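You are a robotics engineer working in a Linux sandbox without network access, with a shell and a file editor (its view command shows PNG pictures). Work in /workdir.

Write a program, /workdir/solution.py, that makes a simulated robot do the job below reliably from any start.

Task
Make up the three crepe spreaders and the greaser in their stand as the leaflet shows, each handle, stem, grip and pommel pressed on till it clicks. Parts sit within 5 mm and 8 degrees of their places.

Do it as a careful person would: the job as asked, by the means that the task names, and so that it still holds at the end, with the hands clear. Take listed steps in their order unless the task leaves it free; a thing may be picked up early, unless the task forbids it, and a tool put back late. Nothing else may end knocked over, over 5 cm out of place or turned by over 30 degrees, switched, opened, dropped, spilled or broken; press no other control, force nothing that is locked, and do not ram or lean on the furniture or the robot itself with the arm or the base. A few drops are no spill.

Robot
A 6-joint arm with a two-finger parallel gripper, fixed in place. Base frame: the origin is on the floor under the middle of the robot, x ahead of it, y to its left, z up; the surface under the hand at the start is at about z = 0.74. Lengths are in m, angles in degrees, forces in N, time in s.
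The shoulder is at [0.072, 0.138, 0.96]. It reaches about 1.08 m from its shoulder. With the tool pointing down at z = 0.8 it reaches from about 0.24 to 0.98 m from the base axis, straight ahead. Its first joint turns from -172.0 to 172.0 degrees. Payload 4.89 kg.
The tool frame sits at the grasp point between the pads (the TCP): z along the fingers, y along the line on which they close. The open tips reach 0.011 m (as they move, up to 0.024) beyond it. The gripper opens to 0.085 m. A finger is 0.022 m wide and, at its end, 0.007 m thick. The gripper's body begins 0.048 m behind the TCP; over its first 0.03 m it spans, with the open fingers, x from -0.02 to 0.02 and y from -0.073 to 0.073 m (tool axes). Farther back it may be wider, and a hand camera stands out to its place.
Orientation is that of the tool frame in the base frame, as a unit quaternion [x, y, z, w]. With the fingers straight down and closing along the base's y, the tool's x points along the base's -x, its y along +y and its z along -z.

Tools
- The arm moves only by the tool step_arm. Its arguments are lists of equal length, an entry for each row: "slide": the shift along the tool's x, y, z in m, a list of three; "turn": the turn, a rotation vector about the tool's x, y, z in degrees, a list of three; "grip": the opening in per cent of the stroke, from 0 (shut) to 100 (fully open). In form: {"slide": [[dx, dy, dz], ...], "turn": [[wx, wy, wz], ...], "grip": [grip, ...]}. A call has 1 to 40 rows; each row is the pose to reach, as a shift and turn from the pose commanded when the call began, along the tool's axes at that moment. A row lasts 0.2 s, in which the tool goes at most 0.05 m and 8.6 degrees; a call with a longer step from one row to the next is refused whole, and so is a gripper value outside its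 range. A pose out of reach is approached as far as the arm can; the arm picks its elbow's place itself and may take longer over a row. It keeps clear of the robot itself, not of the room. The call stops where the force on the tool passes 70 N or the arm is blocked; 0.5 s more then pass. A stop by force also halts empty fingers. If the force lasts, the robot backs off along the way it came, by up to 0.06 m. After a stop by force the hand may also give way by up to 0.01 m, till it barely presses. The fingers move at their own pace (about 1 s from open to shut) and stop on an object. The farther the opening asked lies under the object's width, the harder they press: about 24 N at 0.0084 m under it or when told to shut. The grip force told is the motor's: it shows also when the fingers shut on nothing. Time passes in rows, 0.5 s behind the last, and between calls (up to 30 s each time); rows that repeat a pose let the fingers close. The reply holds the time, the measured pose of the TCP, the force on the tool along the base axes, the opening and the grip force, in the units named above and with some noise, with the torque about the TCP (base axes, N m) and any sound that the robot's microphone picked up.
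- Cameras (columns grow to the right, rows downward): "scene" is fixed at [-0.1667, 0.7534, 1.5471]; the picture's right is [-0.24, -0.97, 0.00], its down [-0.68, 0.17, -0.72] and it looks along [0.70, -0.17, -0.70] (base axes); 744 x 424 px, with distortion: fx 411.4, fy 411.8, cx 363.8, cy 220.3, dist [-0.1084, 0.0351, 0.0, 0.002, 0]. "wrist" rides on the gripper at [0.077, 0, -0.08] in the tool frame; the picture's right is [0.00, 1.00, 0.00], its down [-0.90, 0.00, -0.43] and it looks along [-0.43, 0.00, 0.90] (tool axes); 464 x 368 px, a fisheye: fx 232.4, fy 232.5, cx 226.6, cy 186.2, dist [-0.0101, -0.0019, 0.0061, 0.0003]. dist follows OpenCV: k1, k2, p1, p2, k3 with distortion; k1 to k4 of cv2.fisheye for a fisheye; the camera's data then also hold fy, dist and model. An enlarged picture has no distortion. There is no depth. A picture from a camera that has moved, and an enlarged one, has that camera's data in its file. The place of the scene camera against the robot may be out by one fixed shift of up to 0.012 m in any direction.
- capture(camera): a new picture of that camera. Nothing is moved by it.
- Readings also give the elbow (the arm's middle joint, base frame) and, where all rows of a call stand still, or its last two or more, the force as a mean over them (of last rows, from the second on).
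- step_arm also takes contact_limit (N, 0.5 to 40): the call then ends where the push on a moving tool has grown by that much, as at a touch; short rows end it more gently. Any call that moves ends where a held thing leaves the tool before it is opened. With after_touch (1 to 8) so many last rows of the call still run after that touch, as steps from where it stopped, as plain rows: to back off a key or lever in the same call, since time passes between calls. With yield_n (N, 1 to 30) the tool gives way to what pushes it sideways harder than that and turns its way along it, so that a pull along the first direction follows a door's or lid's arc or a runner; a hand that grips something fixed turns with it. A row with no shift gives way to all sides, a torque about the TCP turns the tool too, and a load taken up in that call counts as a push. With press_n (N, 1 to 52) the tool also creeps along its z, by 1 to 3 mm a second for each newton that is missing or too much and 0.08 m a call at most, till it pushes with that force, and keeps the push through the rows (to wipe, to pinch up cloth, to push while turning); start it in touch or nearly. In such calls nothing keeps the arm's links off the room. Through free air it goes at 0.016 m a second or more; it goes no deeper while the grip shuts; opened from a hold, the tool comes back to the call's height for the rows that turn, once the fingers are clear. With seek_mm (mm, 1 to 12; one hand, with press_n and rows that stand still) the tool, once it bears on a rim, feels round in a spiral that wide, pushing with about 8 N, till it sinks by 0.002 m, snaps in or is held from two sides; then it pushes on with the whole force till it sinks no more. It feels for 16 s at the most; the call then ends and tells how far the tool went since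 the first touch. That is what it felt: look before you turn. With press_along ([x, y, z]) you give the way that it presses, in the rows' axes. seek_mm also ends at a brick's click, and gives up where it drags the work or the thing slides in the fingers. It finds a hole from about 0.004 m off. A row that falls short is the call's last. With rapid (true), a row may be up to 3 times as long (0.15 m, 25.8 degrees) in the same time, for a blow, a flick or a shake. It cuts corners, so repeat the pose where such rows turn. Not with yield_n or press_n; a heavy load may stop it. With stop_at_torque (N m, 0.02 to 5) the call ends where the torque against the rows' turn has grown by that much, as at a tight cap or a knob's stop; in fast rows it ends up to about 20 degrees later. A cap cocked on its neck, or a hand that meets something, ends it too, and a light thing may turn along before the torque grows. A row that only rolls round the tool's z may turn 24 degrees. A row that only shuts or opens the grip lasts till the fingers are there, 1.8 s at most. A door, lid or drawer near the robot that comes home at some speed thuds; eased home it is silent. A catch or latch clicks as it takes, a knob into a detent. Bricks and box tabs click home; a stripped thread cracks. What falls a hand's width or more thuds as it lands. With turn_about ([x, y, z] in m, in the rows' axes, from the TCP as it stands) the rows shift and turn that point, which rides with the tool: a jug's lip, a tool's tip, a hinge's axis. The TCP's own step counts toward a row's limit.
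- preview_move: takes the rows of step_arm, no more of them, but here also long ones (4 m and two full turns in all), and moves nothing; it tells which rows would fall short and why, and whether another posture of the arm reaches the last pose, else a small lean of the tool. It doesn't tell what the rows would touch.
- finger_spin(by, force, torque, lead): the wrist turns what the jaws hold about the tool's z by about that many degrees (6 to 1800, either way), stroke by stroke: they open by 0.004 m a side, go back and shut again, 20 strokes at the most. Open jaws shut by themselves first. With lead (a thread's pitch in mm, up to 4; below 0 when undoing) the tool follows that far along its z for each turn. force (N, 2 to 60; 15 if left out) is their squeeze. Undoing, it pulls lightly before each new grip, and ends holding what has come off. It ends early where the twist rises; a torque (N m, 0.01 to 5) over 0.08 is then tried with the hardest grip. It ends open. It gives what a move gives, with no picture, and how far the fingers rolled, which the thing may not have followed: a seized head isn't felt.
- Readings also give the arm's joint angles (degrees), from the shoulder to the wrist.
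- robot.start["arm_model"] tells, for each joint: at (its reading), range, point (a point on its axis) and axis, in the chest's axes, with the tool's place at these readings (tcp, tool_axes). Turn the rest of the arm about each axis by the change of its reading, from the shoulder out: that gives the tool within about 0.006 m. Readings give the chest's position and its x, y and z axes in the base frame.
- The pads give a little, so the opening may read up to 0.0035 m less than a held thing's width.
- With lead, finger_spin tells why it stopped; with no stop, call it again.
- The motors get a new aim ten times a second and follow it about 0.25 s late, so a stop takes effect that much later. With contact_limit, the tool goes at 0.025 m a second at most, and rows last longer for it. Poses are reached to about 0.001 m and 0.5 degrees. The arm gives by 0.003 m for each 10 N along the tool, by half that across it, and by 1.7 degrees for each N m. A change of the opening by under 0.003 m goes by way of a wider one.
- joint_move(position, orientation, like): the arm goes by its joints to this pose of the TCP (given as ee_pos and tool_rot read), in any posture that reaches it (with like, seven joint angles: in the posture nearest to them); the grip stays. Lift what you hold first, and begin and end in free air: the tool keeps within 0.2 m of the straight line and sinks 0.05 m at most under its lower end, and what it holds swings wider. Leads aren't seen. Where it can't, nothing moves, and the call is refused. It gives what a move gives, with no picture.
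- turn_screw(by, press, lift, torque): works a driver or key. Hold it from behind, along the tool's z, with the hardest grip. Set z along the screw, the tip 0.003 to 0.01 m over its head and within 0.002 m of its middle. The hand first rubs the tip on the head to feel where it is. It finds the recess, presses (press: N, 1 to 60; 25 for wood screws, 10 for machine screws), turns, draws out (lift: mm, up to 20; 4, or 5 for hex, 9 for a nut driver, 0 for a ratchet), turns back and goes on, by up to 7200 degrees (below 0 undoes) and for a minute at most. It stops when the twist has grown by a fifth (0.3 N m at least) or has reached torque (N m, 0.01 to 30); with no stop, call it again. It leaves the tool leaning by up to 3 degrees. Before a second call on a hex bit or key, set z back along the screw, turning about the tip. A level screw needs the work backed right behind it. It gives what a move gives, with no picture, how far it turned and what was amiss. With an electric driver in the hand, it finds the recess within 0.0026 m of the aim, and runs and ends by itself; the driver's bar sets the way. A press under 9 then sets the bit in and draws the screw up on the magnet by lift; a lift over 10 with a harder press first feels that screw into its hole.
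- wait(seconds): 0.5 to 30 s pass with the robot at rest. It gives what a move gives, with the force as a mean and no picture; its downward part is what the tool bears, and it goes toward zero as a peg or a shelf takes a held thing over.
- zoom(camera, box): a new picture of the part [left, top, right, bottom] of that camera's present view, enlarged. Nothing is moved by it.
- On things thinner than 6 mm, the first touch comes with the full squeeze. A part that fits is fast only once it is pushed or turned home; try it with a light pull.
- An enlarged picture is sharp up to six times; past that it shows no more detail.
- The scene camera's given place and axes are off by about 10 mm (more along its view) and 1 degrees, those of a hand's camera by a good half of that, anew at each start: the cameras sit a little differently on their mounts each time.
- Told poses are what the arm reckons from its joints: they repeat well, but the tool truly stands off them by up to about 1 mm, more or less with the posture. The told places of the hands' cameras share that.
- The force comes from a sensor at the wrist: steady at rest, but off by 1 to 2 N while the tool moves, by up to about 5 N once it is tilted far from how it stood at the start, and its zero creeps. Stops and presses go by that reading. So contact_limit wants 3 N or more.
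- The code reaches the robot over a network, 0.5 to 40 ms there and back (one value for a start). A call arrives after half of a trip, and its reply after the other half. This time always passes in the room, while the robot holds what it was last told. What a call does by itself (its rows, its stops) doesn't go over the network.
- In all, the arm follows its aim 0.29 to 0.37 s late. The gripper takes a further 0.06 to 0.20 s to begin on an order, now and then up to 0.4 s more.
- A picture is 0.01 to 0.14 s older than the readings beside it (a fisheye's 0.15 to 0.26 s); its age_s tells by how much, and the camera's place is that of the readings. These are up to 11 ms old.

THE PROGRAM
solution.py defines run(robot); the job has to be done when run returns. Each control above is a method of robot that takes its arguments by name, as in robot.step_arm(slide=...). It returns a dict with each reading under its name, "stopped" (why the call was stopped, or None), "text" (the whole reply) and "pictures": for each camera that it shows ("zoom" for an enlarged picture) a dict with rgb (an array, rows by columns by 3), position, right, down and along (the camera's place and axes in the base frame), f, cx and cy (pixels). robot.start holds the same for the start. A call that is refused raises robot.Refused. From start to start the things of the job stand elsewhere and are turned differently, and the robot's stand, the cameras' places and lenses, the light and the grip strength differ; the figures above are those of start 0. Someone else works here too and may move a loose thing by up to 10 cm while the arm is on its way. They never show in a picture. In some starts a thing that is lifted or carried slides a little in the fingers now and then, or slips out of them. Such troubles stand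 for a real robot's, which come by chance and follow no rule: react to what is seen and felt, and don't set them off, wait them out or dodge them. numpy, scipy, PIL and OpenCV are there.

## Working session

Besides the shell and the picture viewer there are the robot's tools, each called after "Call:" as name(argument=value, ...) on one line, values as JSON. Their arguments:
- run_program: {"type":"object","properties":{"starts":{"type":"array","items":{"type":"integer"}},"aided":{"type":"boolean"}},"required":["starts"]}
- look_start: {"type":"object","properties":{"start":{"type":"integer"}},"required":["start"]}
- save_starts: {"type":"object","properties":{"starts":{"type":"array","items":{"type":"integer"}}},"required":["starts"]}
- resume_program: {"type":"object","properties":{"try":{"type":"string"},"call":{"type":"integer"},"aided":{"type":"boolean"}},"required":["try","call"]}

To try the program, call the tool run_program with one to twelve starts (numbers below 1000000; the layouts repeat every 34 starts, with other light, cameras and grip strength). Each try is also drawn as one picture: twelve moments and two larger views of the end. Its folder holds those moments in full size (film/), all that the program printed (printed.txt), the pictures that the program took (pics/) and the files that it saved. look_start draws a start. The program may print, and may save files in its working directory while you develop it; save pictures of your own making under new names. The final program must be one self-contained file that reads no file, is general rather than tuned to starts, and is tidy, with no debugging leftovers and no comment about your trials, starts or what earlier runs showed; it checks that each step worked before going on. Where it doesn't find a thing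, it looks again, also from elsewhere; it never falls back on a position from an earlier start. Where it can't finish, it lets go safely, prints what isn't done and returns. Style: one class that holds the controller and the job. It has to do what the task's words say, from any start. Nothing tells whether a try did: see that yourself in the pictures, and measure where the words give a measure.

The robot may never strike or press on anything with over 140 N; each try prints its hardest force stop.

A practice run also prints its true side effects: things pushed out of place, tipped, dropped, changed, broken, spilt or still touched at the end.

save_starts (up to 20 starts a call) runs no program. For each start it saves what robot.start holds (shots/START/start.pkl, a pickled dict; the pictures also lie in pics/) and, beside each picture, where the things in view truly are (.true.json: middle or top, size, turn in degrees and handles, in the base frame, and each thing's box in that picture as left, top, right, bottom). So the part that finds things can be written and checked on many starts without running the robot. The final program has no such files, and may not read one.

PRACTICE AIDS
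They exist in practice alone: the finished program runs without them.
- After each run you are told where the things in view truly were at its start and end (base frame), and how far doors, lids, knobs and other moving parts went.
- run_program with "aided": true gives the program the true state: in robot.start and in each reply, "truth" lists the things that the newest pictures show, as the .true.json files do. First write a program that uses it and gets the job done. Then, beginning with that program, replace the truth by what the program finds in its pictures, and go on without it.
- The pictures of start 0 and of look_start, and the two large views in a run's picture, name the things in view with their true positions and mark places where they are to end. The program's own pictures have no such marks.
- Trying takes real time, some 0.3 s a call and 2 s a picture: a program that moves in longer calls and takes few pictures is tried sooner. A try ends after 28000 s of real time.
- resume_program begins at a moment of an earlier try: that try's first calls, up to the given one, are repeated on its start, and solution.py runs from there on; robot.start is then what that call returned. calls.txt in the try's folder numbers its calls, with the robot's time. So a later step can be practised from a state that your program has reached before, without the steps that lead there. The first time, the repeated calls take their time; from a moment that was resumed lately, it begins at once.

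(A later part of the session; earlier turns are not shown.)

```bash
cd /workdir && cat src/head.py src/see.py
```

```text
"""Makes up three crepe spreaders and a greaser in their stand, in the order of the leaflet."""
from itertools import permutations, product
from types import SimpleNamespace as NS

import cv2
import numpy as np
from scipy.ndimage import gaussian_filter1d
from scipy.optimize import least_squares
from scipy.spatial import ConvexHull
from scipy.spatial.transform import Rotation as Rot

MM = 0.001
X, Y, UP = np.eye(3)

# The stand, in its own frame: (x, bar length) of each slot, the well, and their heights.
SLOTS = ((-0.112, 0.12), (-0.045, 0.15), (0.022, 0.18))
WELL_X, SEAT_Y = 0.098, 0.006
STAND_TOP, SLOT_FLOOR, WELL_FLOOR = 0.032, 0.014, 0.021

# The drilled block that holds the handles and the stem: x of its holes, and the height of the parts' feet.
RACK_HOLES, RACK_FLOOR = (-0.0902, -0.0316, 0.0261), 0.008
RACK_STEM, RACK_STEM_FLOOR = 0.088, 0.02

# Each colour as boxes: spans of the three tints, relative to the table top.
COLOURS = {
    'table': [((-0.07, 0.14), (-0.09, 0.09), (-1.2, 0.6))],
    'stand': [((-0.32, -0.05), (-0.02, 0.27), (-2.5, -0.1))],
    'wood': [((-0.36, 0.06), (0.16, 0.7), (-0.12, 2)), ((-0.3, 0.06), (0.21, 0.7), (-1.2, 2))],
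    'red': [((0.25, 2), (-0.3, 0.3), (-2, 2))],
    'green': [((-2, -0.55), (0.1, 1.2), (-2, 2))],
    'blue': [((-2, -0.45), (-2, -0.33), (-2, 2))],
    'black': [((-0.6, -0.17), (-0.35, 0.02), (-3, -0.05)), ((-0.6, -0.04), (-0.35, 0.04), (-3, -0.5))],
    'pale': [((-0.55, -0.22), (-0.2, 0.14), (-0.15, 2))],
    'steel': [((-0.6, -0.14), (-0.25, 0.14), (-0.7, 2))],
}
GREYS = ('black', 'pale', 'steel')

STROKE = 0.085           # the gripper's widest opening
LEAST_BEND = 12          # degrees that the elbow keeps from straight
PAD_DEPTH = 0.014        # from the finger tips to the point of the pads that holds a part
PAD_HALF = 0.011         # half the width of a pad
FINGER_GAP = 0.016       # how much wider than a part the fingers open
LEAST_SPAN = 0.6         # the share of a part's width under which the fingers are empty
HOVER = 0.05             # how far over a grasp or a seat the hand stops to look
# Offsets (ahead, aside, spin) by which one try after another feels for a seat, in units of the part's play.
PROBES = ((0, 0, 0), (0, 0, 0), (1, 0, 0), (-1, 0, 0), (0, 1, 0), (0, -1, 0), (2, 0, 1), (-2, 0, -1), (0, 0, 0))
TILTS = np.arange(-172.5, 181, 7.5)
    # ------------------------------------------------------------ looking

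    def view_of(self, picture):
        """A picture of the hand's camera, with the corrected place of that camera and a mask of the hand."""
        rgb = picture['rgb'].astype(np.float32)
        self.T = place_of(picture) @ np.linalg.inv(self.lens)
        if self.table is None:
            self.table = table_tint(rgb)
        view = NS(told=place_of(picture), T=place_of(picture) @ self.mount, f=picture['f'], dist=None, rgb=rgb,
                  centre=np.array([picture['cx'], picture['cy']]), table=self.table, tint=None)
        hand = [cloud for play in (-0.003, 0.002) for cloud in hand_clouds(np.clip(self.width + play, 0, STROKE))]
        view.hand = paint(view, [carry(self.T, cloud) for cloud in hand], 2)
        return view

    def look(self, points, margin):
        """An enlarged picture of the hand's camera that takes in some points with a margin (m)."""
        q = carry(np.linalg.inv(self.T @ self.lens @ self.mount), np.reshape(points, (-1, 3)))
        depth = np.maximum(q[:, 2:], 0.3 * np.linalg.norm(q, axis=1)[:, None])
        low, high = ((q[:, :2] - margin) / depth).min(0), ((q[:, :2] + margin) / depth).max(0)
        spare = np.maximum(0.12 - (high - low) / 2, 0)
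        low, high = np.clip(low - spare, -1.1, 0.7), np.clip(high + spare, -0.7, 1.1)
        boxes = []
        for corners in (np.array([low, high]), np.array([[low[0], high[1]], [high[0], low[1]]])):
            r = np.linalg.norm(corners, axis=1)[:, None] + 1e-9
            uv = corners / r * np.arctan(r) * self.fisheye['f'] + [self.fisheye['cx'], self.fisheye['cy']]
            boxes.append(np.clip([uv.min(0), uv.max(0)], 0, self.fisheye['rgb'].shape[1::-1]))
        box = min(boxes, key=lambda corners: np.ptp(corners, axis=0).max())
        reply = self.robot.zoom(camera='wrist', box=[int(v) for v in box.ravel()])
        return self.view_of(reply['pictures']['zoom'])

    def azimuth(self, point):
        return np.degrees(np.arctan2(point[1] - self.arm.pivot[1], point[0] - self.arm.pivot[0]))

    def spot(self, azimuth, radius):
        return np.r_[(self.arm.pivot + turn(UP, azimuth)[:, 0] * radius)[:2], self.table_z]

    def open_table(self, point, radius):
        """The share of a ring round a point that has been seen as table top."""
        ring = np.r_[point[:2], self.table_z] + turn(UP, np.arange(0, 360, 30))[:, :, 0] * radius
        return np.any([sample(top, project(view, ring)) > 0.5 for view, top in self.overviews], 0).mean()

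    def face(self, point, distance, headings, slopes):
        """Brings the camera to look at a point from the first free one of some sides; tells whether it got there."""
        for slope, heading in product(slopes, headings):
            R, opening = tool_axes(heading, slope - 12), None if self.held else STROKE
            pose = frame(point - tool_axes(heading, slope)[:, 2] * distance - R @ self.lens[:3, 3], R)
            if self.room(pose[None], self.balls(opening), self.solids())[0] > 0.015 and self.travel(pose, opening):
                return True
        return False

    def over_stand(self, thing, T):
        """Whether all of a thing is over the stand's top."""
        corners = carry(np.linalg.inv(self.stand.T) @ T, thing.cloud)
        return thing is not self.stand and bool((abs(corners[:, :2]) < self.stand.cloud.max(0)[:2]).all())

    def floor_of(self, thing, T=None):
        """The height below which a thing may be sunk in what it stands in."""
        T, on = thing.T if T is None else T, thing.on
        if on is None and self.over_stand(thing, T):
            on = self.stand
        if on is None or on.T is None or thing.kind in ('grip', 'pommel'):
            return -np.inf
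        return carry(on.T, UP * on.height)[2] + 0.001

    def covers(self, view, thing, T):
        """The pieces of other things that may hide a thing in a picture."""
        foot = max(self.floor_of(thing, T), carry(T, thing.cloud)[:, 2].min())
        far = np.linalg.norm(carry(T, thing.middle)[:2] - view.T[:2, 3])
        pieces = clouds_of(self.held, self.T @ self.hold) if self.held not in (None, thing) else []
        for other in self.things:
            flush = thing.kind == 'puck' and other.on is thing
            if other.T is not None and not flush and not any(other is skip for skip in (thing, thing.on, self.held)):
                nearer = np.linalg.norm(carry(other.T, other.middle)[:2] - view.T[:2, 3]) < far + 0.005
                for cloud in clouds_of(other, floor=self.floor_of(other)):
                    if cloud[:, 2].max() > foot + 0.002 and (nearer or cloud[:, 2].min() > foot + 0.005):
                        pieces.append(cloud)
        return pieces

    def blends(self, thing):
        """The pieces of other things against which a wooden part's edges cannot be told."""
        if thing.colour != 'wood':
            return []
        return [cloud for other in self.things if other.colour == 'wood' and other.T is not None
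                and other is not thing for cloud in clouds_of(other, floor=self.floor_of(other))]

    def shift(self, thing, T):
        """Notes a new pose of a thing, and of all that it bears."""
        for other in self.things:
            if other.on is thing and other.T is not None and thing.T is not None:
                self.shift(other, T @ np.linalg.inv(thing.T) @ other.T)
        thing.T = T

    def examine(self, view, thing, T, reach, rise=0.0003, lean=0.2):
        """Fits a thing that stands near T, and rates the fit."""
        covers, floor = self.covers(view, thing, T), self.floor_of(thing, T)
        unclear = covers + self.blends(thing)
        spin = 0 if thing.round and abs(T[2, 2]) > 0.98 else np.degrees(reach / min(0.07, 0.7 * np.ptp(thing.cloud)))
        about = frame(T[:3, 3]) if thing.on is not None else None
        result = fit([(view, covers if thing.on is self.rack else unclear)], thing, T,
                     [reach, reach, rise, lean, lean, spin], reach, floor, about)
        result.fill, result.shown = agreement(view, thing, result.T, unclear, floor)
        result.hole = hollow(view, thing, result.T, unclear) if result.shown else 0.0
        if result.shown and thing.on is not None and thing.on.hole:
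            result.hole = -max(hollow(view, thing.on, thing.on.T, covers), 0)
        least = 0.4 if thing.colour == 'steel' and thing.on is None else 0.55
        result.good = result.share > least and result.count > 40 and (result.fill > 0.3 or thing.on is not None)
        return result

    def measure(self, thing, view=None, reach=0.005, **slack):
        """Looks at a thing where it is believed to be and notes its pose; tells whether it was there."""
        view = view or self.look(np.concatenate(clouds_of(thing, floor=self.floor_of(thing))), 0.012)
        for span in (reach, 2.5 * reach):
            result = self.examine(view, thing, thing.T, span, **slack)
            if result.good:
                self.shift(thing, result.T)
                return True
        return False

    # ------------------------------------------------------------ finding things

    def guess_stand(self):
        """Where the fixed camera sees the stand, or None."""
        picture = self.robot.capture(camera='scene')['pictures']['scene']
        rgb = picture['rgb'].astype(np.float32)
        view = NS(T=place_of(picture), f=picture['f'], centre=np.array([picture['cx'], picture['cy']]), rgb=rgb,
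                  dist=picture['dist'], table=table_tint(rgb), hand=np.zeros(rgb.shape[:2], np.uint8), tint=None)
        T = spot_stand(view, self.arm.pivot, 1.1, self.table_z) if view.table is not None else None
        return None if T is None else T[:3, 3]

    def find_stand(self):
        guesses = [self.guess_stand()] + [self.spot(azimuth, 0.65) for azimuth in (0, 30, -30, 60, -60, 90, -90)]
        for point in guesses:
            if point is None or not self.face(point, 0.52, [self.azimuth(point)], (15, 25, 35)):
                continue
            view = self.look(point, 0.3)
            T = spot_stand(view, point, 0.3, self.table_z) if view.table is not None else None
            if T is not None:
                angles = yaw_of(T) + np.add.outer([0, 180], np.arange(-12, 13, 3)).ravel()
                T = match_stand(view, T[:3, 3], 0.04, self.table_z, angles)
            if T is not None:
                self.shift(self.stand, T)
                if self.measure(self.stand, self.look(carry(T, self.stand.cloud), 0.02), rise=0.02, lean=2):
                    T = self.stand.T
                    self.shift(self.stand, frame([*T[:2, 3], self.table_z], turn(UP, yaw_of(T))))
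                    return
        raise RuntimeError('the stand was not found')

    def find_leaflet(self):
        """Finds the leaflet, which is the one tall thing in the hand's way."""
        for side in (0, 25, -25):
            azimuth = self.azimuth(self.stand.T[:3, 3]) + side
            point = self.spot(azimuth, 0.98) + UP * 0.08
            if not self.face(point, 0.72, [azimuth], (48, 40)):
                continue
            view = self.look(point, 0.45)
            T = match_leaflet(view, point, 0.4, self.table_z, azimuth)
            if T is not None:
                results = [fit([(view, [])], self.leaflet, T @ frame([shift, 0, 0]), [0.02, 0.02, 0.01, 1, 1, 5], 0.02)
                           for shift in (0, -0.04, 0.04, -0.08, 0.08)]
                best = max(results, key=lambda result: result.share)
                if best.share > 0.6:
                    self.leaflet.T = frame([*best.T[:2, 3], self.table_z], turn(UP, yaw_of(best.T)))
                    return
        raise RuntimeError('the leaflet was not found')

    def calibrate(self):
        """Finds how the hand's camera really sits, from views of the stand from all round."""
        stand, sights = self.stand, []
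        centre = carry(stand.T, UP * STAND_TOP)
        sides = [(0, 38, 0.36), (75, 30, 0.34), (140, 12, 0.3), (0, 12, 0.46), (-140, 12, 0.3), (-75, 30, 0.34),
                 (0, 12, 0.31), (40, 20, 0.4), (-40, 20, 0.4), (100, 12, 0.33), (-100, 12, 0.33)]
        for heading, slope, far in sides:
            if len(sights) == 7:
                break
            if not self.face(centre, far, self.azimuth(centre) + heading * np.array([1, 0.85]), (slope, slope - 8)):
                continue
            view = self.look(carry(stand.T, stand.cloud), 0.02)
            T = match_stand(view, centre, 0.05, self.table_z, yaw_of(stand.T) + np.arange(-4, 5, 2))
            result = fit([(view, [])], stand, T, [0.01, 0.01, 0.02, 2, 2, 3], 0.008) if T is not None else None
            if result and result.share > 0.55:
                found = edges(view, stand, result.T, 0.001, view.hand)
                sights.append((view, carry(np.linalg.inv(result.T), found.points[found.good]),
                               found.at[found.good], found.normals[found.good]))
        if len(sights) < 4:
            raise RuntimeError('the stand was not seen well enough to gauge the camera')

        def poses(x):
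            return nudged(np.eye(4), x[:6], np.zeros(3)), nudged(stand.T, np.r_[x[6:9], 0, 0, x[9]], stand.T[:3, 3])

        def misfit(x):
            mount, T = poses(x)
            errors = [x / [0.02, 0.02, 0.02, 0.03, 0.03, 0.03, 0.1, 0.1, 0.001, 0.3]]
            for view, points, at, normals in sights:
                view.T = view.told @ mount
                errors.append(((project(view, carry(T, points)) - at) * normals).sum(1))
            return np.concatenate(errors)

        x = least_squares(misfit, np.zeros(10), loss='soft_l1', f_scale=0.5, x_scale=1e-3).x
        self.mount, stand.T = poses(x)
        self.table_z = stand.T[2, 3]

    def loose(self):
        """The things that stand free on the table, or have yet to be found."""
        return [thing for thing in [self.rack] + self.parts if thing.on is None and thing is not self.held]

    def forget(self, thing, doubts=1):
        """Notes that a thing is not where it was believed to be; from two doubts on, it may also have fallen over."""
        thing.last_seen = carry(thing.T, thing.middle)
        thing.doubts += doubts
        for other in self.things:
            if other.on is thing:
                other.T, other.last_seen = None, thing.last_seen
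        thing.T, thing.on, thing.home = None, None, False

    def accounted(self, view, colour=None):
        """The mask of the hand and of the known things but the stand; or of those that can pass for a colour."""
        alike = GREYS if colour in GREYS else (colour,)
        known = [thing for thing in self.things if thing.T is not None and thing is not self.held
                 and thing is not self.stand and (colour is None or thing.colour in alike or thing is self.leaflet)]
        clouds = [cloud for thing in known for cloud in clouds_of(thing, floor=self.floor_of(thing))]
        return paint(view, clouds, 2) | view.hand

    def strange(self, view, colour):
        """Marks the colour wherever no known thing accounts for it."""
        image = colour_map(view, colour)
        if colour == 'steel':
            # The stand's sheen passes for dull steel.
            image = np.where(paint(view, clouds_of(self.stand), 2), colour_map(view, 'pale'), image)
        return image * (1 - self.accounted(view, colour))

    def patches(self, view, sought):
        """Each strange patch of colour on the table: which of the sought things it may be, and its corners."""
        known = paint(view, [cloud for thing in self.things if thing.T is not None and thing is not self.leaflet
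                             for cloud in clouds_of(thing)], 2)
        backdrop = np.maximum(colour_map(view, 'table'), known)
        for colour in dict.fromkeys(thing.colour for thing in sought):
            for blob in sorted(blobs(self.strange(view, colour) > 0.5), key=lambda blob: -blob.area):
                rows, columns = np.nonzero(blob.mask)
                points = np.array([ground(view, pixel, self.table_z + 0.018)
                                   for pixel in product((columns.min(), columns.max()), (rows.min(), rows.max()))])
                size = np.sqrt(blob.area) * np.linalg.norm(points.mean(0) - view.T[:3, 3]) / view.f
                things = [thing for thing in sought if thing.colour == colour and 0.5 < size / thing.size < 3.2]
                border = (cv2.dilate(blob.mask.astype(np.uint8), np.ones((13, 13))) > blob.mask) & (view.hand == 0)
                if not things or backdrop[border].mean() < 0.5 or self.strange(view, colour)[blob.mask].mean() < 0.4:
                    continue
                first = things[0]
                if first.kind in ('grip', 'pommel', 'puck'):
                    T = frame(ground(view, blob.middle, self.table_z + first.middle[2]) - first.middle)
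                    if agreement(view, first, T)[0] < (0.3 if first.T is None else 0.5):
                        continue
                yield things, points, blob.mask[[0, -1]].any() or blob.mask[:, [0, -1]].any()

    def notice(self, view):
        """Brings what is known of the things that stand on the table in line with a wide picture."""
        for thing in self.loose():
            if thing.T is not None:
                fill, shown = agreement(view, thing, thing.T, self.covers(view, thing, thing.T))
                if shown > 0.6 and fill < 0.25:
                    self.forget(thing)
        standing = [thing for thing in self.loose()
                    if thing is self.rack or (thing.doubts < 2 and not rack_seats(thing))]
        for things, points, cut in self.patches(view, standing):
            self.identify(self.look(points, 0.1 if cut else 0.025), things, points)

    def identify(self, view, things, points):
        """Finds out which things stand upright in a patch of colour between some points, and where."""
        centre, radius = points.mean(0), np.ptp(points[:, :2], axis=0).max() / 2
        while things:
            results = []
            for thing in things:
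                T = self.guess(view, thing, centre, radius)
                result = None if T is None else self.examine(view, thing, T, 0.006)
                least = 0.55 if thing.kind in ('pommel', 'rack') else 0.72
                if result and result.share > least and result.fill > 0.55 and result.shown > 0.8 and result.hole >= 0:
                    results.append((result.share + result.fill + result.hole, thing, result.T))
            if not results:
                return
            _, thing, T = max(results, key=lambda result: result[0])
            self.shift(thing, T)
            things = [other for other in things if other is not thing]

    def guess(self, view, thing, centre, radius):
        """Roughly where near centre a thing stands upright, or None."""
        image = self.strange(view, thing.colour)
        if thing is self.rack:
            image = np.maximum(image, self.strange(view, 'steel'))
        if not thing.round:
            return match_box(view, image, thing, centre, radius, self.table_z)
        found = blobs(cv2.morphologyEx(image, cv2.MORPH_CLOSE, np.ones((5, 5))) > 0.5)
        places = [ground(view, blob.middle, self.table_z + thing.middle[2])
                  for blob in sorted(found, key=lambda blob: -blob.area)]
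        return next((frame(place - thing.middle) for place in places
                     if np.linalg.norm(place - centre) < radius + 0.02), None)

    def read_rack(self):
        """Looks at the rack from the side to tell which handle stands in which hole."""
        rack = self.rack
        racked = [part for part in self.parts if part.on is rack]
        centre = carry(rack.T, UP * 0.07)
        sides = sorted(yaw_of(rack.T) + np.array([90, -90, 60, -60, 120, -120]),
                       key=lambda heading: abs(wrap(heading - self.azimuth(centre))))
        for side in sides:
            if all(part.T is not None for part in racked):
                return
            if not self.face(centre, 0.42, [side], (45, 35, 25)):
                continue
            view = self.look(carry(rack.T, np.r_[rack.cloud, [UP * 0.2]]), 0.02)
            self.measure(rack, view, 0.003)
            layouts = []
            for T, seats in product(rack.T @ SPINS[[0, 24]], product(*map(rack_seats, racked))):
                if len({seat[0, 3] for seat in seats}) == len(seats):
                    fills = [agreement(view, part, T @ seat, (), T[2, 3] + rack.height)[0]
                             for part, seat in zip(racked, seats)]
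                    layouts.append((sum(fills), T, seats))
            _, rack.T, seats = max(layouts, key=lambda layout: layout[0])
            for part, seat in zip(racked, seats):
                part.T = rack.T @ seat
            for part in [part for part in racked if not self.measure(part, view, 0.002, lean=3)]:
                part.T = None
        for part in racked:
            if part.T is None:
                part.on = None

    def seats_for(self, part):
        """The free seats that a part can stand in, its own first: each with the thing that it belongs to."""
        seats = [(part.base, self.seat_of(part))] if part.base is self.stand or part.base.home else []
        taken = [other.T[:2, 3] for other in self.parts if other.on is self.rack and other.T is not None]
        for T in [self.rack.T @ seat for seat in rack_seats(part) if self.rack.T is not None]:
            if all(np.linalg.norm(T[:2, 3] - place) > 0.02 for place in taken):
                seats.append((self.rack, T))
        return seats

    def settled(self, part, T):
        """What a part that is seen at T stands in (None: nothing), and its pose set true to what it rests on."""
        for on, seat in self.seats_for(part):
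            off = T[:3, 3] - seat[:3, 3]
            if lean_of(T) < 12 and np.hypot(*off[:2]) < 0.007 and -0.005 < off[2] < part.depth - 0.004:
                return on, raised(T, -min(off[2], 0) if on is part.base else -off[2])
        R, middle = squared(part, T[:3, :3]), carry(T, part.middle)
        poses = [resting(part, R, np.r_[middle[:2], self.table_z + z]) for z in (0, STAND_TOP)]
        near = [pose for pose in poses if abs(carry(pose, part.middle)[2] - middle[2]) < 0.004]
        return None, near[0] if near else frame(middle - R @ part.middle, R)

    def study(self, parts, points):
        """Looks at a patch from several sides to find out which part it is and how it lies."""
        if not parts:
            return
        centre = points.mean(0)
        margin = max(np.ptp(part.cloud) for part in parts) / 2 + 0.03
        views = []
        for turned, slope in ((130, 36), (65, 40), (0, 14), (0, 46), (-65, 40), (-130, 36)):
            if self.face(centre, 0.42, self.azimuth(centre) + turned + np.array([0, -20, 20]), (slope, slope - 12)):
                views.append(self.look(np.r_[points, [centre + UP * margin]], margin))
        if len(views) > 2:
            self.recognise(parts, views, centre, np.ptp(points[:, :2], axis=0).max() / 2)

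    def likely_poses(self, part, views, centre, radius):
        """Poses that a part near centre may have: as its patches suggest, at rest in the same place, or in a seat."""
        sights = [(view, self.strange(view, part.colour), self.accounted(view)) for view in views]
        matches = match_solid(sights, part, centre, radius, self.table_z)
        poses = [T @ nudged(np.eye(4), np.r_[UP * shift, X * flip], part.middle) for T in matches for flip in (0, np.pi)
                 for shift in ((0, -0.012, 0.012) if rack_seats(part) else (0,))]
        middle = carry(matches[0], part.middle)
        for R in part.rests if part.round and part.kind != 'handle' else []:
            for heading in (0,) if abs(R[2, 2]) > 0.99 else range(0, 360, 20):
                poses.append(frame(middle - turn(UP, heading) @ R @ part.middle, turn(UP, heading) @ R))
        return poses + [raised(T, rise) for _, T in self.seats_for(part) for rise in (0, 0.005)
                        if np.linalg.norm((T[:3, 3] - centre)[:2]) < radius + 0.04]

    def recognise(self, parts, views, centre, radius):
        """Notes which of some parts the pictures show near centre, if any, and how it lies."""
        results = []
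        for part in parts:
            for T in self.likely_poses(part, views, centre, radius):
                part.on = self.settled(part, T)[0]
                T = fit([(view, self.covers(view, part, T) + self.blends(part)) for view in views], part, T,
                        [0.005] * 3 + [15] * 3, 0.004, self.floor_of(part, T)).T
                part.on, T = self.settled(part, T)
                looks = [self.examine(view, part, T, 0.0015) for view in views]
                share, fill, hole = np.average([(look.share, look.fill, look.hole) for look in looks], 0,
                                               [look.count * (look.shown > 0) + 1e-6 for look in looks])
                value = share + fill + hole / 2
                if share > 0.45 and fill > 0.4 and value > 1 and sum(look.count for look in looks) > 100:
                    results.append((value + 4 * np.ptp(part.cloud) + 0.15 * (part.on is not None), part, part.on, T))
                part.on = None
        if results:
            _, part, part.on, part.T = max(results, key=lambda result: result[0])

    def survey(self, wanted, near=None):
        """Looks over the table, from other sides too, till the wanted things are found."""
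        middle = self.azimuth(self.stand.T[:3, 3])
        spots = [self.spot(middle + side, radius) for side, radius in
                 ((30, 0.58), (28, 0.86), (0, 0.86), (-28, 0.86), (-30, 0.58), (0, 0.45))]
        sights = []
        if near is not None:
            spots.sort(key=lambda spot: np.linalg.norm(spot - near))
            sights = [(np.r_[near[:2], self.table_z], turned) for turned in (0, 60)]
        for point, turned in sights + [(spot, turned) for turned in (0, 70, -70) for spot in spots]:
            if all(thing.T is not None for thing in wanted):
                return
            if not self.face(point, 0.5, self.azimuth(point) + turned * np.array([1, 0.5]), (15, 25, 35, 5)):
                continue
            view = self.look(point, 0.28)
            self.overviews.append((view, colour_map(view, 'table')))
            self.notice(view)
            if self.rack.T is not None:
                self.read_rack()
            lost = [part for part in self.parts if part.T is None and (near is not None or turned)]
            leads = sorted(self.patches(view, lost), key=lambda lead: np.linalg.norm(lead[1].mean(0) - point))
            for parts, points, _ in leads:
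                self.study([part for part in parts if part.T is None and part.on is None], points)
        missing = [thing.name for thing in wanted if thing.T is None]
        if missing:
            raise RuntimeError('not found: ' + ', '.join(missing))

    def search(self, part):
        """Finds a part again that has been lost: first where it was last seen, then everywhere."""
        if part.T is None and part.on is None and part.doubts > 1:
            self.study([part], np.r_[part.last_seen[:2], self.table_z + 0.04] + np.outer([-0.05, 0.05], [1, 1, 0]))
        self.survey([part], part.last_seen)
```

```bash
cd /workdir && cat dev.py tmp/off.py lg.sh ev.sh; ls runs | tail -12; tail -25 runs/017_start45/log.txt | cut -c1-260
```

```text
# ================================================================ DEV ONLY
import time as _time, pickle as _pickle, os as _os, traceback as _tb
np.set_printoptions(precision=2, suppress=True, linewidth=200)
_D = NS(n=0, views=[], job=None, truth={}, t0=_time.time(), fits=0)
def _pose(T): return f'{np.round(T[:3,3]*1e3,1)} y{yaw_of(T):.1f} l{lean_of(T):.1f}'
_D.file = open('log.txt', 'w', buffering=1); _D.was = {}; _D.rel = None
def _log(*a): print(f'[{getattr(_D,"time",0):.0f}s c{getattr(_D,"calls",0)}]', *a, file=_D.file)
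_print = print
def print(*a, **k):
    _print(*a, **k)
    if not k: _log('SAY', *a)
def _watch(self, reply):
    for t in reply.get('truth') or []:
        n = t['name'].replace('spreader ', ''); c = np.array(t['centre'])
        if self.held is not None and self.held.name == n:
            rel = carry(np.linalg.inv(self.T), c)
            if _D.rel is not None and _D.rel[0] == n and np.linalg.norm(rel - _D.rel[1]) > 0.0035: _log('TRUTH SLID', n, (rel - _D.rel[1]) * 1e3); _D.rel = None
            if _D.rel is None or _D.rel[0] != n: _D.rel = (n, rel)
            _D.was.pop(n, None)
        else:
            if _D.rel is not None and _D.rel[0] == n: _D.rel = None; _log('TRUTH LET GO', n, c * 1e3, np.array(t.get('size', 0)) * 1e3)
            if n in _D.was and np.linalg.norm(c - _D.was[n]) > 0.004: _log('TRUTH MOVED', n, _D.was[n] * 1e3, c * 1e3)
            _D.was[n] = c
_note = Job.note
def _note2(self, reply):
    _D.time = reply.get('time', 0)
    for t in reply.get('truth') or []: _D.truth[t['name'].replace('spreader ', '')] = t
    r = _note(self, reply); _watch(self, reply)
    if reply.get('stopped') or reply.get('heard'):
        _log('   ', _pose(self.T), 'F', reply['wrist_force'], 'w', reply['grip_width'], (reply.get('stopped') or '')[:70], reply.get('heard') or '')
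    return r
Job.note = _note2
_view_of = Job.view_of
def _view_of2(self, picture):
    v = _view_of(self, picture); _D.n += 1; v.n = _D.n; v.marks = []
    _flush(); _D.views.append(v)
    _os.makedirs('v', exist_ok=True)
    _pickle.dump(dict(picture={k: x for k, x in picture.items()}, T=self.T, width=self.width, mount=self.mount, table=self.table, table_z=self.table_z,
                      held=self.held and self.held.name, span=self.span, truth=dict(_D.truth), hold=self.hold, things={t.name: (t.T, t.on and t.on.name, t.home) for t in self.things}), open(f'v/{v.n:03d}.pkl', 'wb'))
    return v
Job.view_of = _view_of2
def _flush(keep=3):
    while len(_D.views) > keep:
        v = _D.views.pop(0)
        im = np.ascontiguousarray(v.rgb.astype(np.uint8)[..., ::-1])
        cs, _ = cv2.findContours(v.hand.copy(), cv2.RETR_LIST, cv2.CHAIN_APPROX_NONE); cv2.drawContours(im, cs, -1, (255, 0, 255), 1)
        for k, (pts, text, share) in enumerate(v.marks[-6:]):
            for u in pts[::2]:
                if abs(u).max() < 2000: cv2.circle(im, (int(round(u[0])), int(round(u[1]))), 0, (0, 255, 0) if share > 0.55 else (0, 0, 255), 2)
            cv2.putText(im, text, (3, 30 + 14 * k), 0, 0.45, (255, 255, 0), 1)
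        cv2.putText(im, str(v.n), (3, 14), 0, 0.5, (0, 255, 255), 2)
        cv2.imwrite(f'v/{v.n:03d}.jpg', im)
_fit = fit
def fit(sights, thing, T, slack, reach, floor=-np.inf, about=None):
    r = _fit(sights, thing, T, slack, reach, floor, about)
    v, covers = sights[0]
    if hasattr(v, 'marks') and not getattr(_D, 'quiet', 0):
        e = edges(v, thing, r.T, 0.0007, v.hand | paint(v, covers, 3), floor)
        v.marks.append((project(v, e.points), f'{thing.name} {r.share:.2f}/{r.count}', r.share))
        c = carry(r.T, thing.middle); t = _D.truth.get({'rack': 'drilled block'}.get(thing.name, thing.name))
        _log(f'  v{v.n} fit {thing.name} {r.share:.2f}/{r.count} {_pose(r.T)} d{(c-carry(T,thing.middle))*1e3} a{apart(T,r.T)[1]:.1f}', f'err{(c-t["centre"])*1e3}' if t else '')
    return r
def _wrap(name, show=None):
    f = getattr(Job, name, None)
    if f is None: return
    def g(self, *a, **k):
        t = _time.process_time(); r = f(self, *a, **k)
        _log(name, *[x.name for x in a if hasattr(x, 'name')], show(self, r, a) if show else (r if isinstance(r, (bool, np.bool_, str)) else ''), f'cpu{_time.process_time()-t:.1f}')
        return r
    setattr(Job, name, g)
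_wrap('calibrate', lambda s, r, a: f'{s.mount[:3,3]*1e3} {Rot.from_matrix(s.mount[:3,:3]).as_rotvec(degrees=True)} stand {_pose(s.stand.T)}')
_wrap('survey', lambda s, r, a: '\n' + '\n'.join(f'      {t.name} {t.T is not None and _pose(t.T)}' for t in s.things) if len(a[0]) > 5 else '')
_wrap('choose_move', lambda s, r, a: 'NO GRASP False' if r[0] is None else f'cost {r[0].cost:.1f} w{r[0].width} pick {_pose(r[0].pick)} put {_pose(r[0].put)} ' + (f'REST {r[1][0] and r[1][0].name} {r[1][1][2,:3]}' if r[1] else ''))
_wrap('press', lambda s, r, a: f'{r} off {(s.T[:3,3]-a[1][:3,3])*1e3}')
_wrap('gauge_hold', lambda s, r, a: f'{r} hold {s.hold[:3,3]*1e3} axis {s.hold[:3,2]*57.3}')
for _n in ('measure_base', 'put_aside', 'install', 'find_stand', 'find_leaflet', 'read_rack', 'forget', 'pick', 'place', 'insert', 'set_down', 'confirm', 'push', 'review', 'sticks', 'shove'): _wrap(_n)
_study = Job.study
def _study2(self, parts, points):
    if not parts: return
    _D.quiet = 1; t0 = _time.process_time(); n = _D.n; _study(self, parts, points); _D.quiet = 0
    _pickle.dump(dict(parts=[p.name for p in parts], points=points, views=list(range(n + 1, _D.n + 1)), found={p.name: p.T for p in parts}), open(f'v/study{n+1:03d}.pk', 'wb'))
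    for p in parts:
        t = _D.truth.get(p.name)
        _log('STUDY', f'v{n+1}', p.name, 'none' if p.T is None else f'{carry(p.T, p.middle)*1e3} up {p.T[2,:3]} on {p.on and p.on.name} err {t and (carry(p.T, p.middle) - t["centre"])*1e3}', f'cpu{_time.process_time()-t0:.1f}')
        for v in _D.views if p.T is not None else []:
            if v.n > n: v.marks.append((project(v, outline(v, p, p.T)[0]), p.name, 1))
Job.study = _study2

_install = Job.install
def _install2(self, part):
    _D.mark = _D.time; _D.job = self
    _D.drop = int(_D.rng.integers(*DROP_ROWS)) if _D.rng.uniform() < DROPS.get(part.kind, 0) else None
    if part.kind in SKIP: return
    _install(self, part); _D.mark = 1e9
Job.install = _install2
_route = Job.route
def _route2(self, goal, opening=None):
    r = _route(self, goal, opening)
    if r is None: _log('NO ROUTE', _pose(self.T), '->', _pose(goal))
    return r
Job.route = _route2
_examine = Job.examine
def _examine2(self, view, thing, *a, **k):
    r = _examine(self, view, thing, *a, **k); print(f'          v{view.n} {thing.name} share {r.share:.2f}/{r.count} fill {r.fill:.2f} shown {r.shown:.2f} hole {r.hole:.2f} good {r.good} up {r.T[2,:3]}', file=_D.file); return r
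Job.examine = _examine2
class _Spy:
    def __init__(s, r): s.r = r; s.start = r.start; s.Refused = r.Refused
    def __getattr__(s, name):
        def call(**k):
            if getattr(_D, 'time', 0) - getattr(_D, 'mark', 1e9) > PATIENCE: raise Exception('DEV patience')
            if name == 'step_arm' and getattr(_D, 'drop', None) is not None and _D.job.held is not None and 'contact_limit' not in k:
                n = len(k['grip'])
                if _D.drop < n:
                    m = _D.drop + 2; wide = min(100, 100 * (_D.job.span + 0.012) / STROKE)
                    s.r.step_arm(slide=k['slide'][:m], turn=k['turn'][:m], grip=([0] * _D.drop + [wide] * 2)[:min(m, n)])
                    reply = dict(s.r.step_arm(slide=[[0, 0, 0]], turn=[[0, 0, 0]], grip=[0])); reply['stopped'] = 'DEV DROP'
                    _D.drop = None; _D.calls += 2
                    return reply
                _D.drop -= n
            reply = getattr(s.r, name)(**k); _D.calls = getattr(_D, 'calls', 0) + 1
            for t in reply.get('truth') or []: _D.truth[t['name'].replace('spreader ', '')] = t
            return reply
        return call
_run = run
def run(robot):
    _D.rng = np.random.default_rng(int(robot.start['pictures']['scene']['rgb'].sum()) + SEED)
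    try: _run(_Spy(robot))
    except Exception as e: print('DEV patience' if 'patience' in str(e) else _tb.format_exc(limit=-3))
    _flush(0); print('real', round(_time.time() - _D.t0), 'cpu', round(_time.process_time()), 'views', _D.n)
import pickle,json,time,sys,glob
exec(open('/workdir/clean.py').read())
np.set_printoptions(precision=2,suppress=True,linewidth=200)
def P(T): return f'{np.round(T[:3,3]*1e3,1)} y{yaw_of(T):.1f} l{lean_of(T):.1f}'
def load(run,n,s="*",ov=False):
    d=pickle.load(open(glob.glob(f'/workdir/runs/{run:03d}_start{s}/v/{n:03d}.pkl')[0],'rb'))
    j=Job(NS(start=pickle.load(open('/workdir/shots/0/start.pkl','rb'))))
    j.T,j.width,j.mount,j.table,j.table_z,j.hold=d['T'],d['width'],d['mount'],d['table'],d['table_z'],d['hold']
    j.by={t.name:t for t in j.things}; j.held=j.by.get(d['held']); j.unexplored=[]; j.opening=j.width; j.span=d.get('span') or (j.held and j.held.width); j.truth=d.get('truth')
    for k,(T,on,home) in d['things'].items(): t=j.by[k]; t.T,t.on,t.home=T,j.by.get(on),home
    j.lens=np.linalg.inv(d['T'])@place_of(d['picture'])
    if ov:
        for f in sorted(glob.glob(glob.glob(f'/workdir/runs/{run:03d}_start{s}')[0]+'/v/*.pkl'))[9:45]:
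            e=pickle.load(open(f,'rb'))
            if e['picture']['f']<420 and e['held'] is None and not any(t[2] for t in e['things'].values()):
                w=j.view_of(e['picture']); j.overviews.append((w,colour_map(w,'table')))
    return j,j.view_of(d['picture'])
def draw(v,thing,T,covers=(),floor=-np.inf,reach=0.002,scale=2):
    im=cv2.resize(v.rgb.astype(np.uint8)[...,::-1],None,fx=scale,fy=scale,interpolation=cv2.INTER_CUBIC)
    e=edges(v,thing,T,reach,v.hand|paint(v,covers,3),floor)
    for u in project(v,e.points): cv2.circle(im,tuple(int(x) for x in (u+0.5)*scale),1,(0,255,0),-1)
    for u in e.at[e.good]: cv2.circle(im,tuple(int(x) for x in (u+0.5)*scale),1,(0,0,255),-1)
    return im
#!/bin/bash
# lg.sh run start from_time to_time
f=$(ls -d /workdir/runs/$(printf %03d $1)_start$2)/log.txt
grep -E "^\[|^[A-Z]" $f | grep -vE "\] (survey|measure_base|install|insert) .*(True|  )cpu" | sed -e 's/stopped in row \([0-9]*\): the force on the tool changed.*aske*/TOUCH r\1/' -e 's/ cpu[0-9.]*$//' -e 's/  */ /g' | awk -v a=${3:-0} -v b=${4:-99999} '{ if (match($0,/^\[[0-9]+s/)) t=substr($0,2,RLENGTH-2)+0; if (t>=a && t<=b) print }' | cut -c1-150
#!/bin/bash
# ev.sh run start [t0 t1]: events round drops
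./lg.sh $1 $2 $3 $4 | grep -E "STUDY|SAY|TRUTH (LET|SLID|MOVED)|REST|push|NO ROUTE|forget|False|set_down|put_aside|force" | awk '/LET GO/ && !f {next} /SAY/ {f=1} {print}'
016_start46
016_start47
016_start48
016_start50
017_start44
017_start45
017_start47
017_start48
017_start50
017_start51
017_start52
017_start53
[643s c295] set_down False cpu0.0
[643s c295] set_down False cpu0.0
[643s c295] set_down False cpu0.0
[643s c295] set_down False cpu0.0
[643s c295] set_down False cpu0.0
[643s c295] set_down False cpu0.0
[643s c295] set_down False cpu0.0
[643s c295] set_down False cpu0.0
[643s c295] set_down False cpu0.0
[643s c295] set_down False cpu0.0
[643s c295] set_down False cpu0.0
[643s c295] set_down False cpu0.0
[643s c295] set_down False cpu0.0
[643s c295] set_down False cpu0.0
[643s c295] set_down False cpu0.0
[643s c295] set_down False cpu0.0
[643s c295] set_down False cpu0.0
[643s c295] set_down False cpu0.0
[643s c295] set_down False cpu0.0
[643s c295] set_down False cpu0.0
[643s c295] SAY Stopped: there is no place to set a part down.
[647s c296] TRUTH LET GO green grip [898. 530. 758.] [23. 23. 34.]
[647s c296]     [894.9 519.3 771.8] y-104.8 l138.4 F [1.3, -0.1, 2.0] w 0.0223 stopped in row 13: the force on the tool changed by as much as was ask 
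[656s c299] SAY Not in place: green grip, red grip, felt puck, greaser stem, black pommel.
[656s c299] SAY real 745 cpu 39 views 107
```

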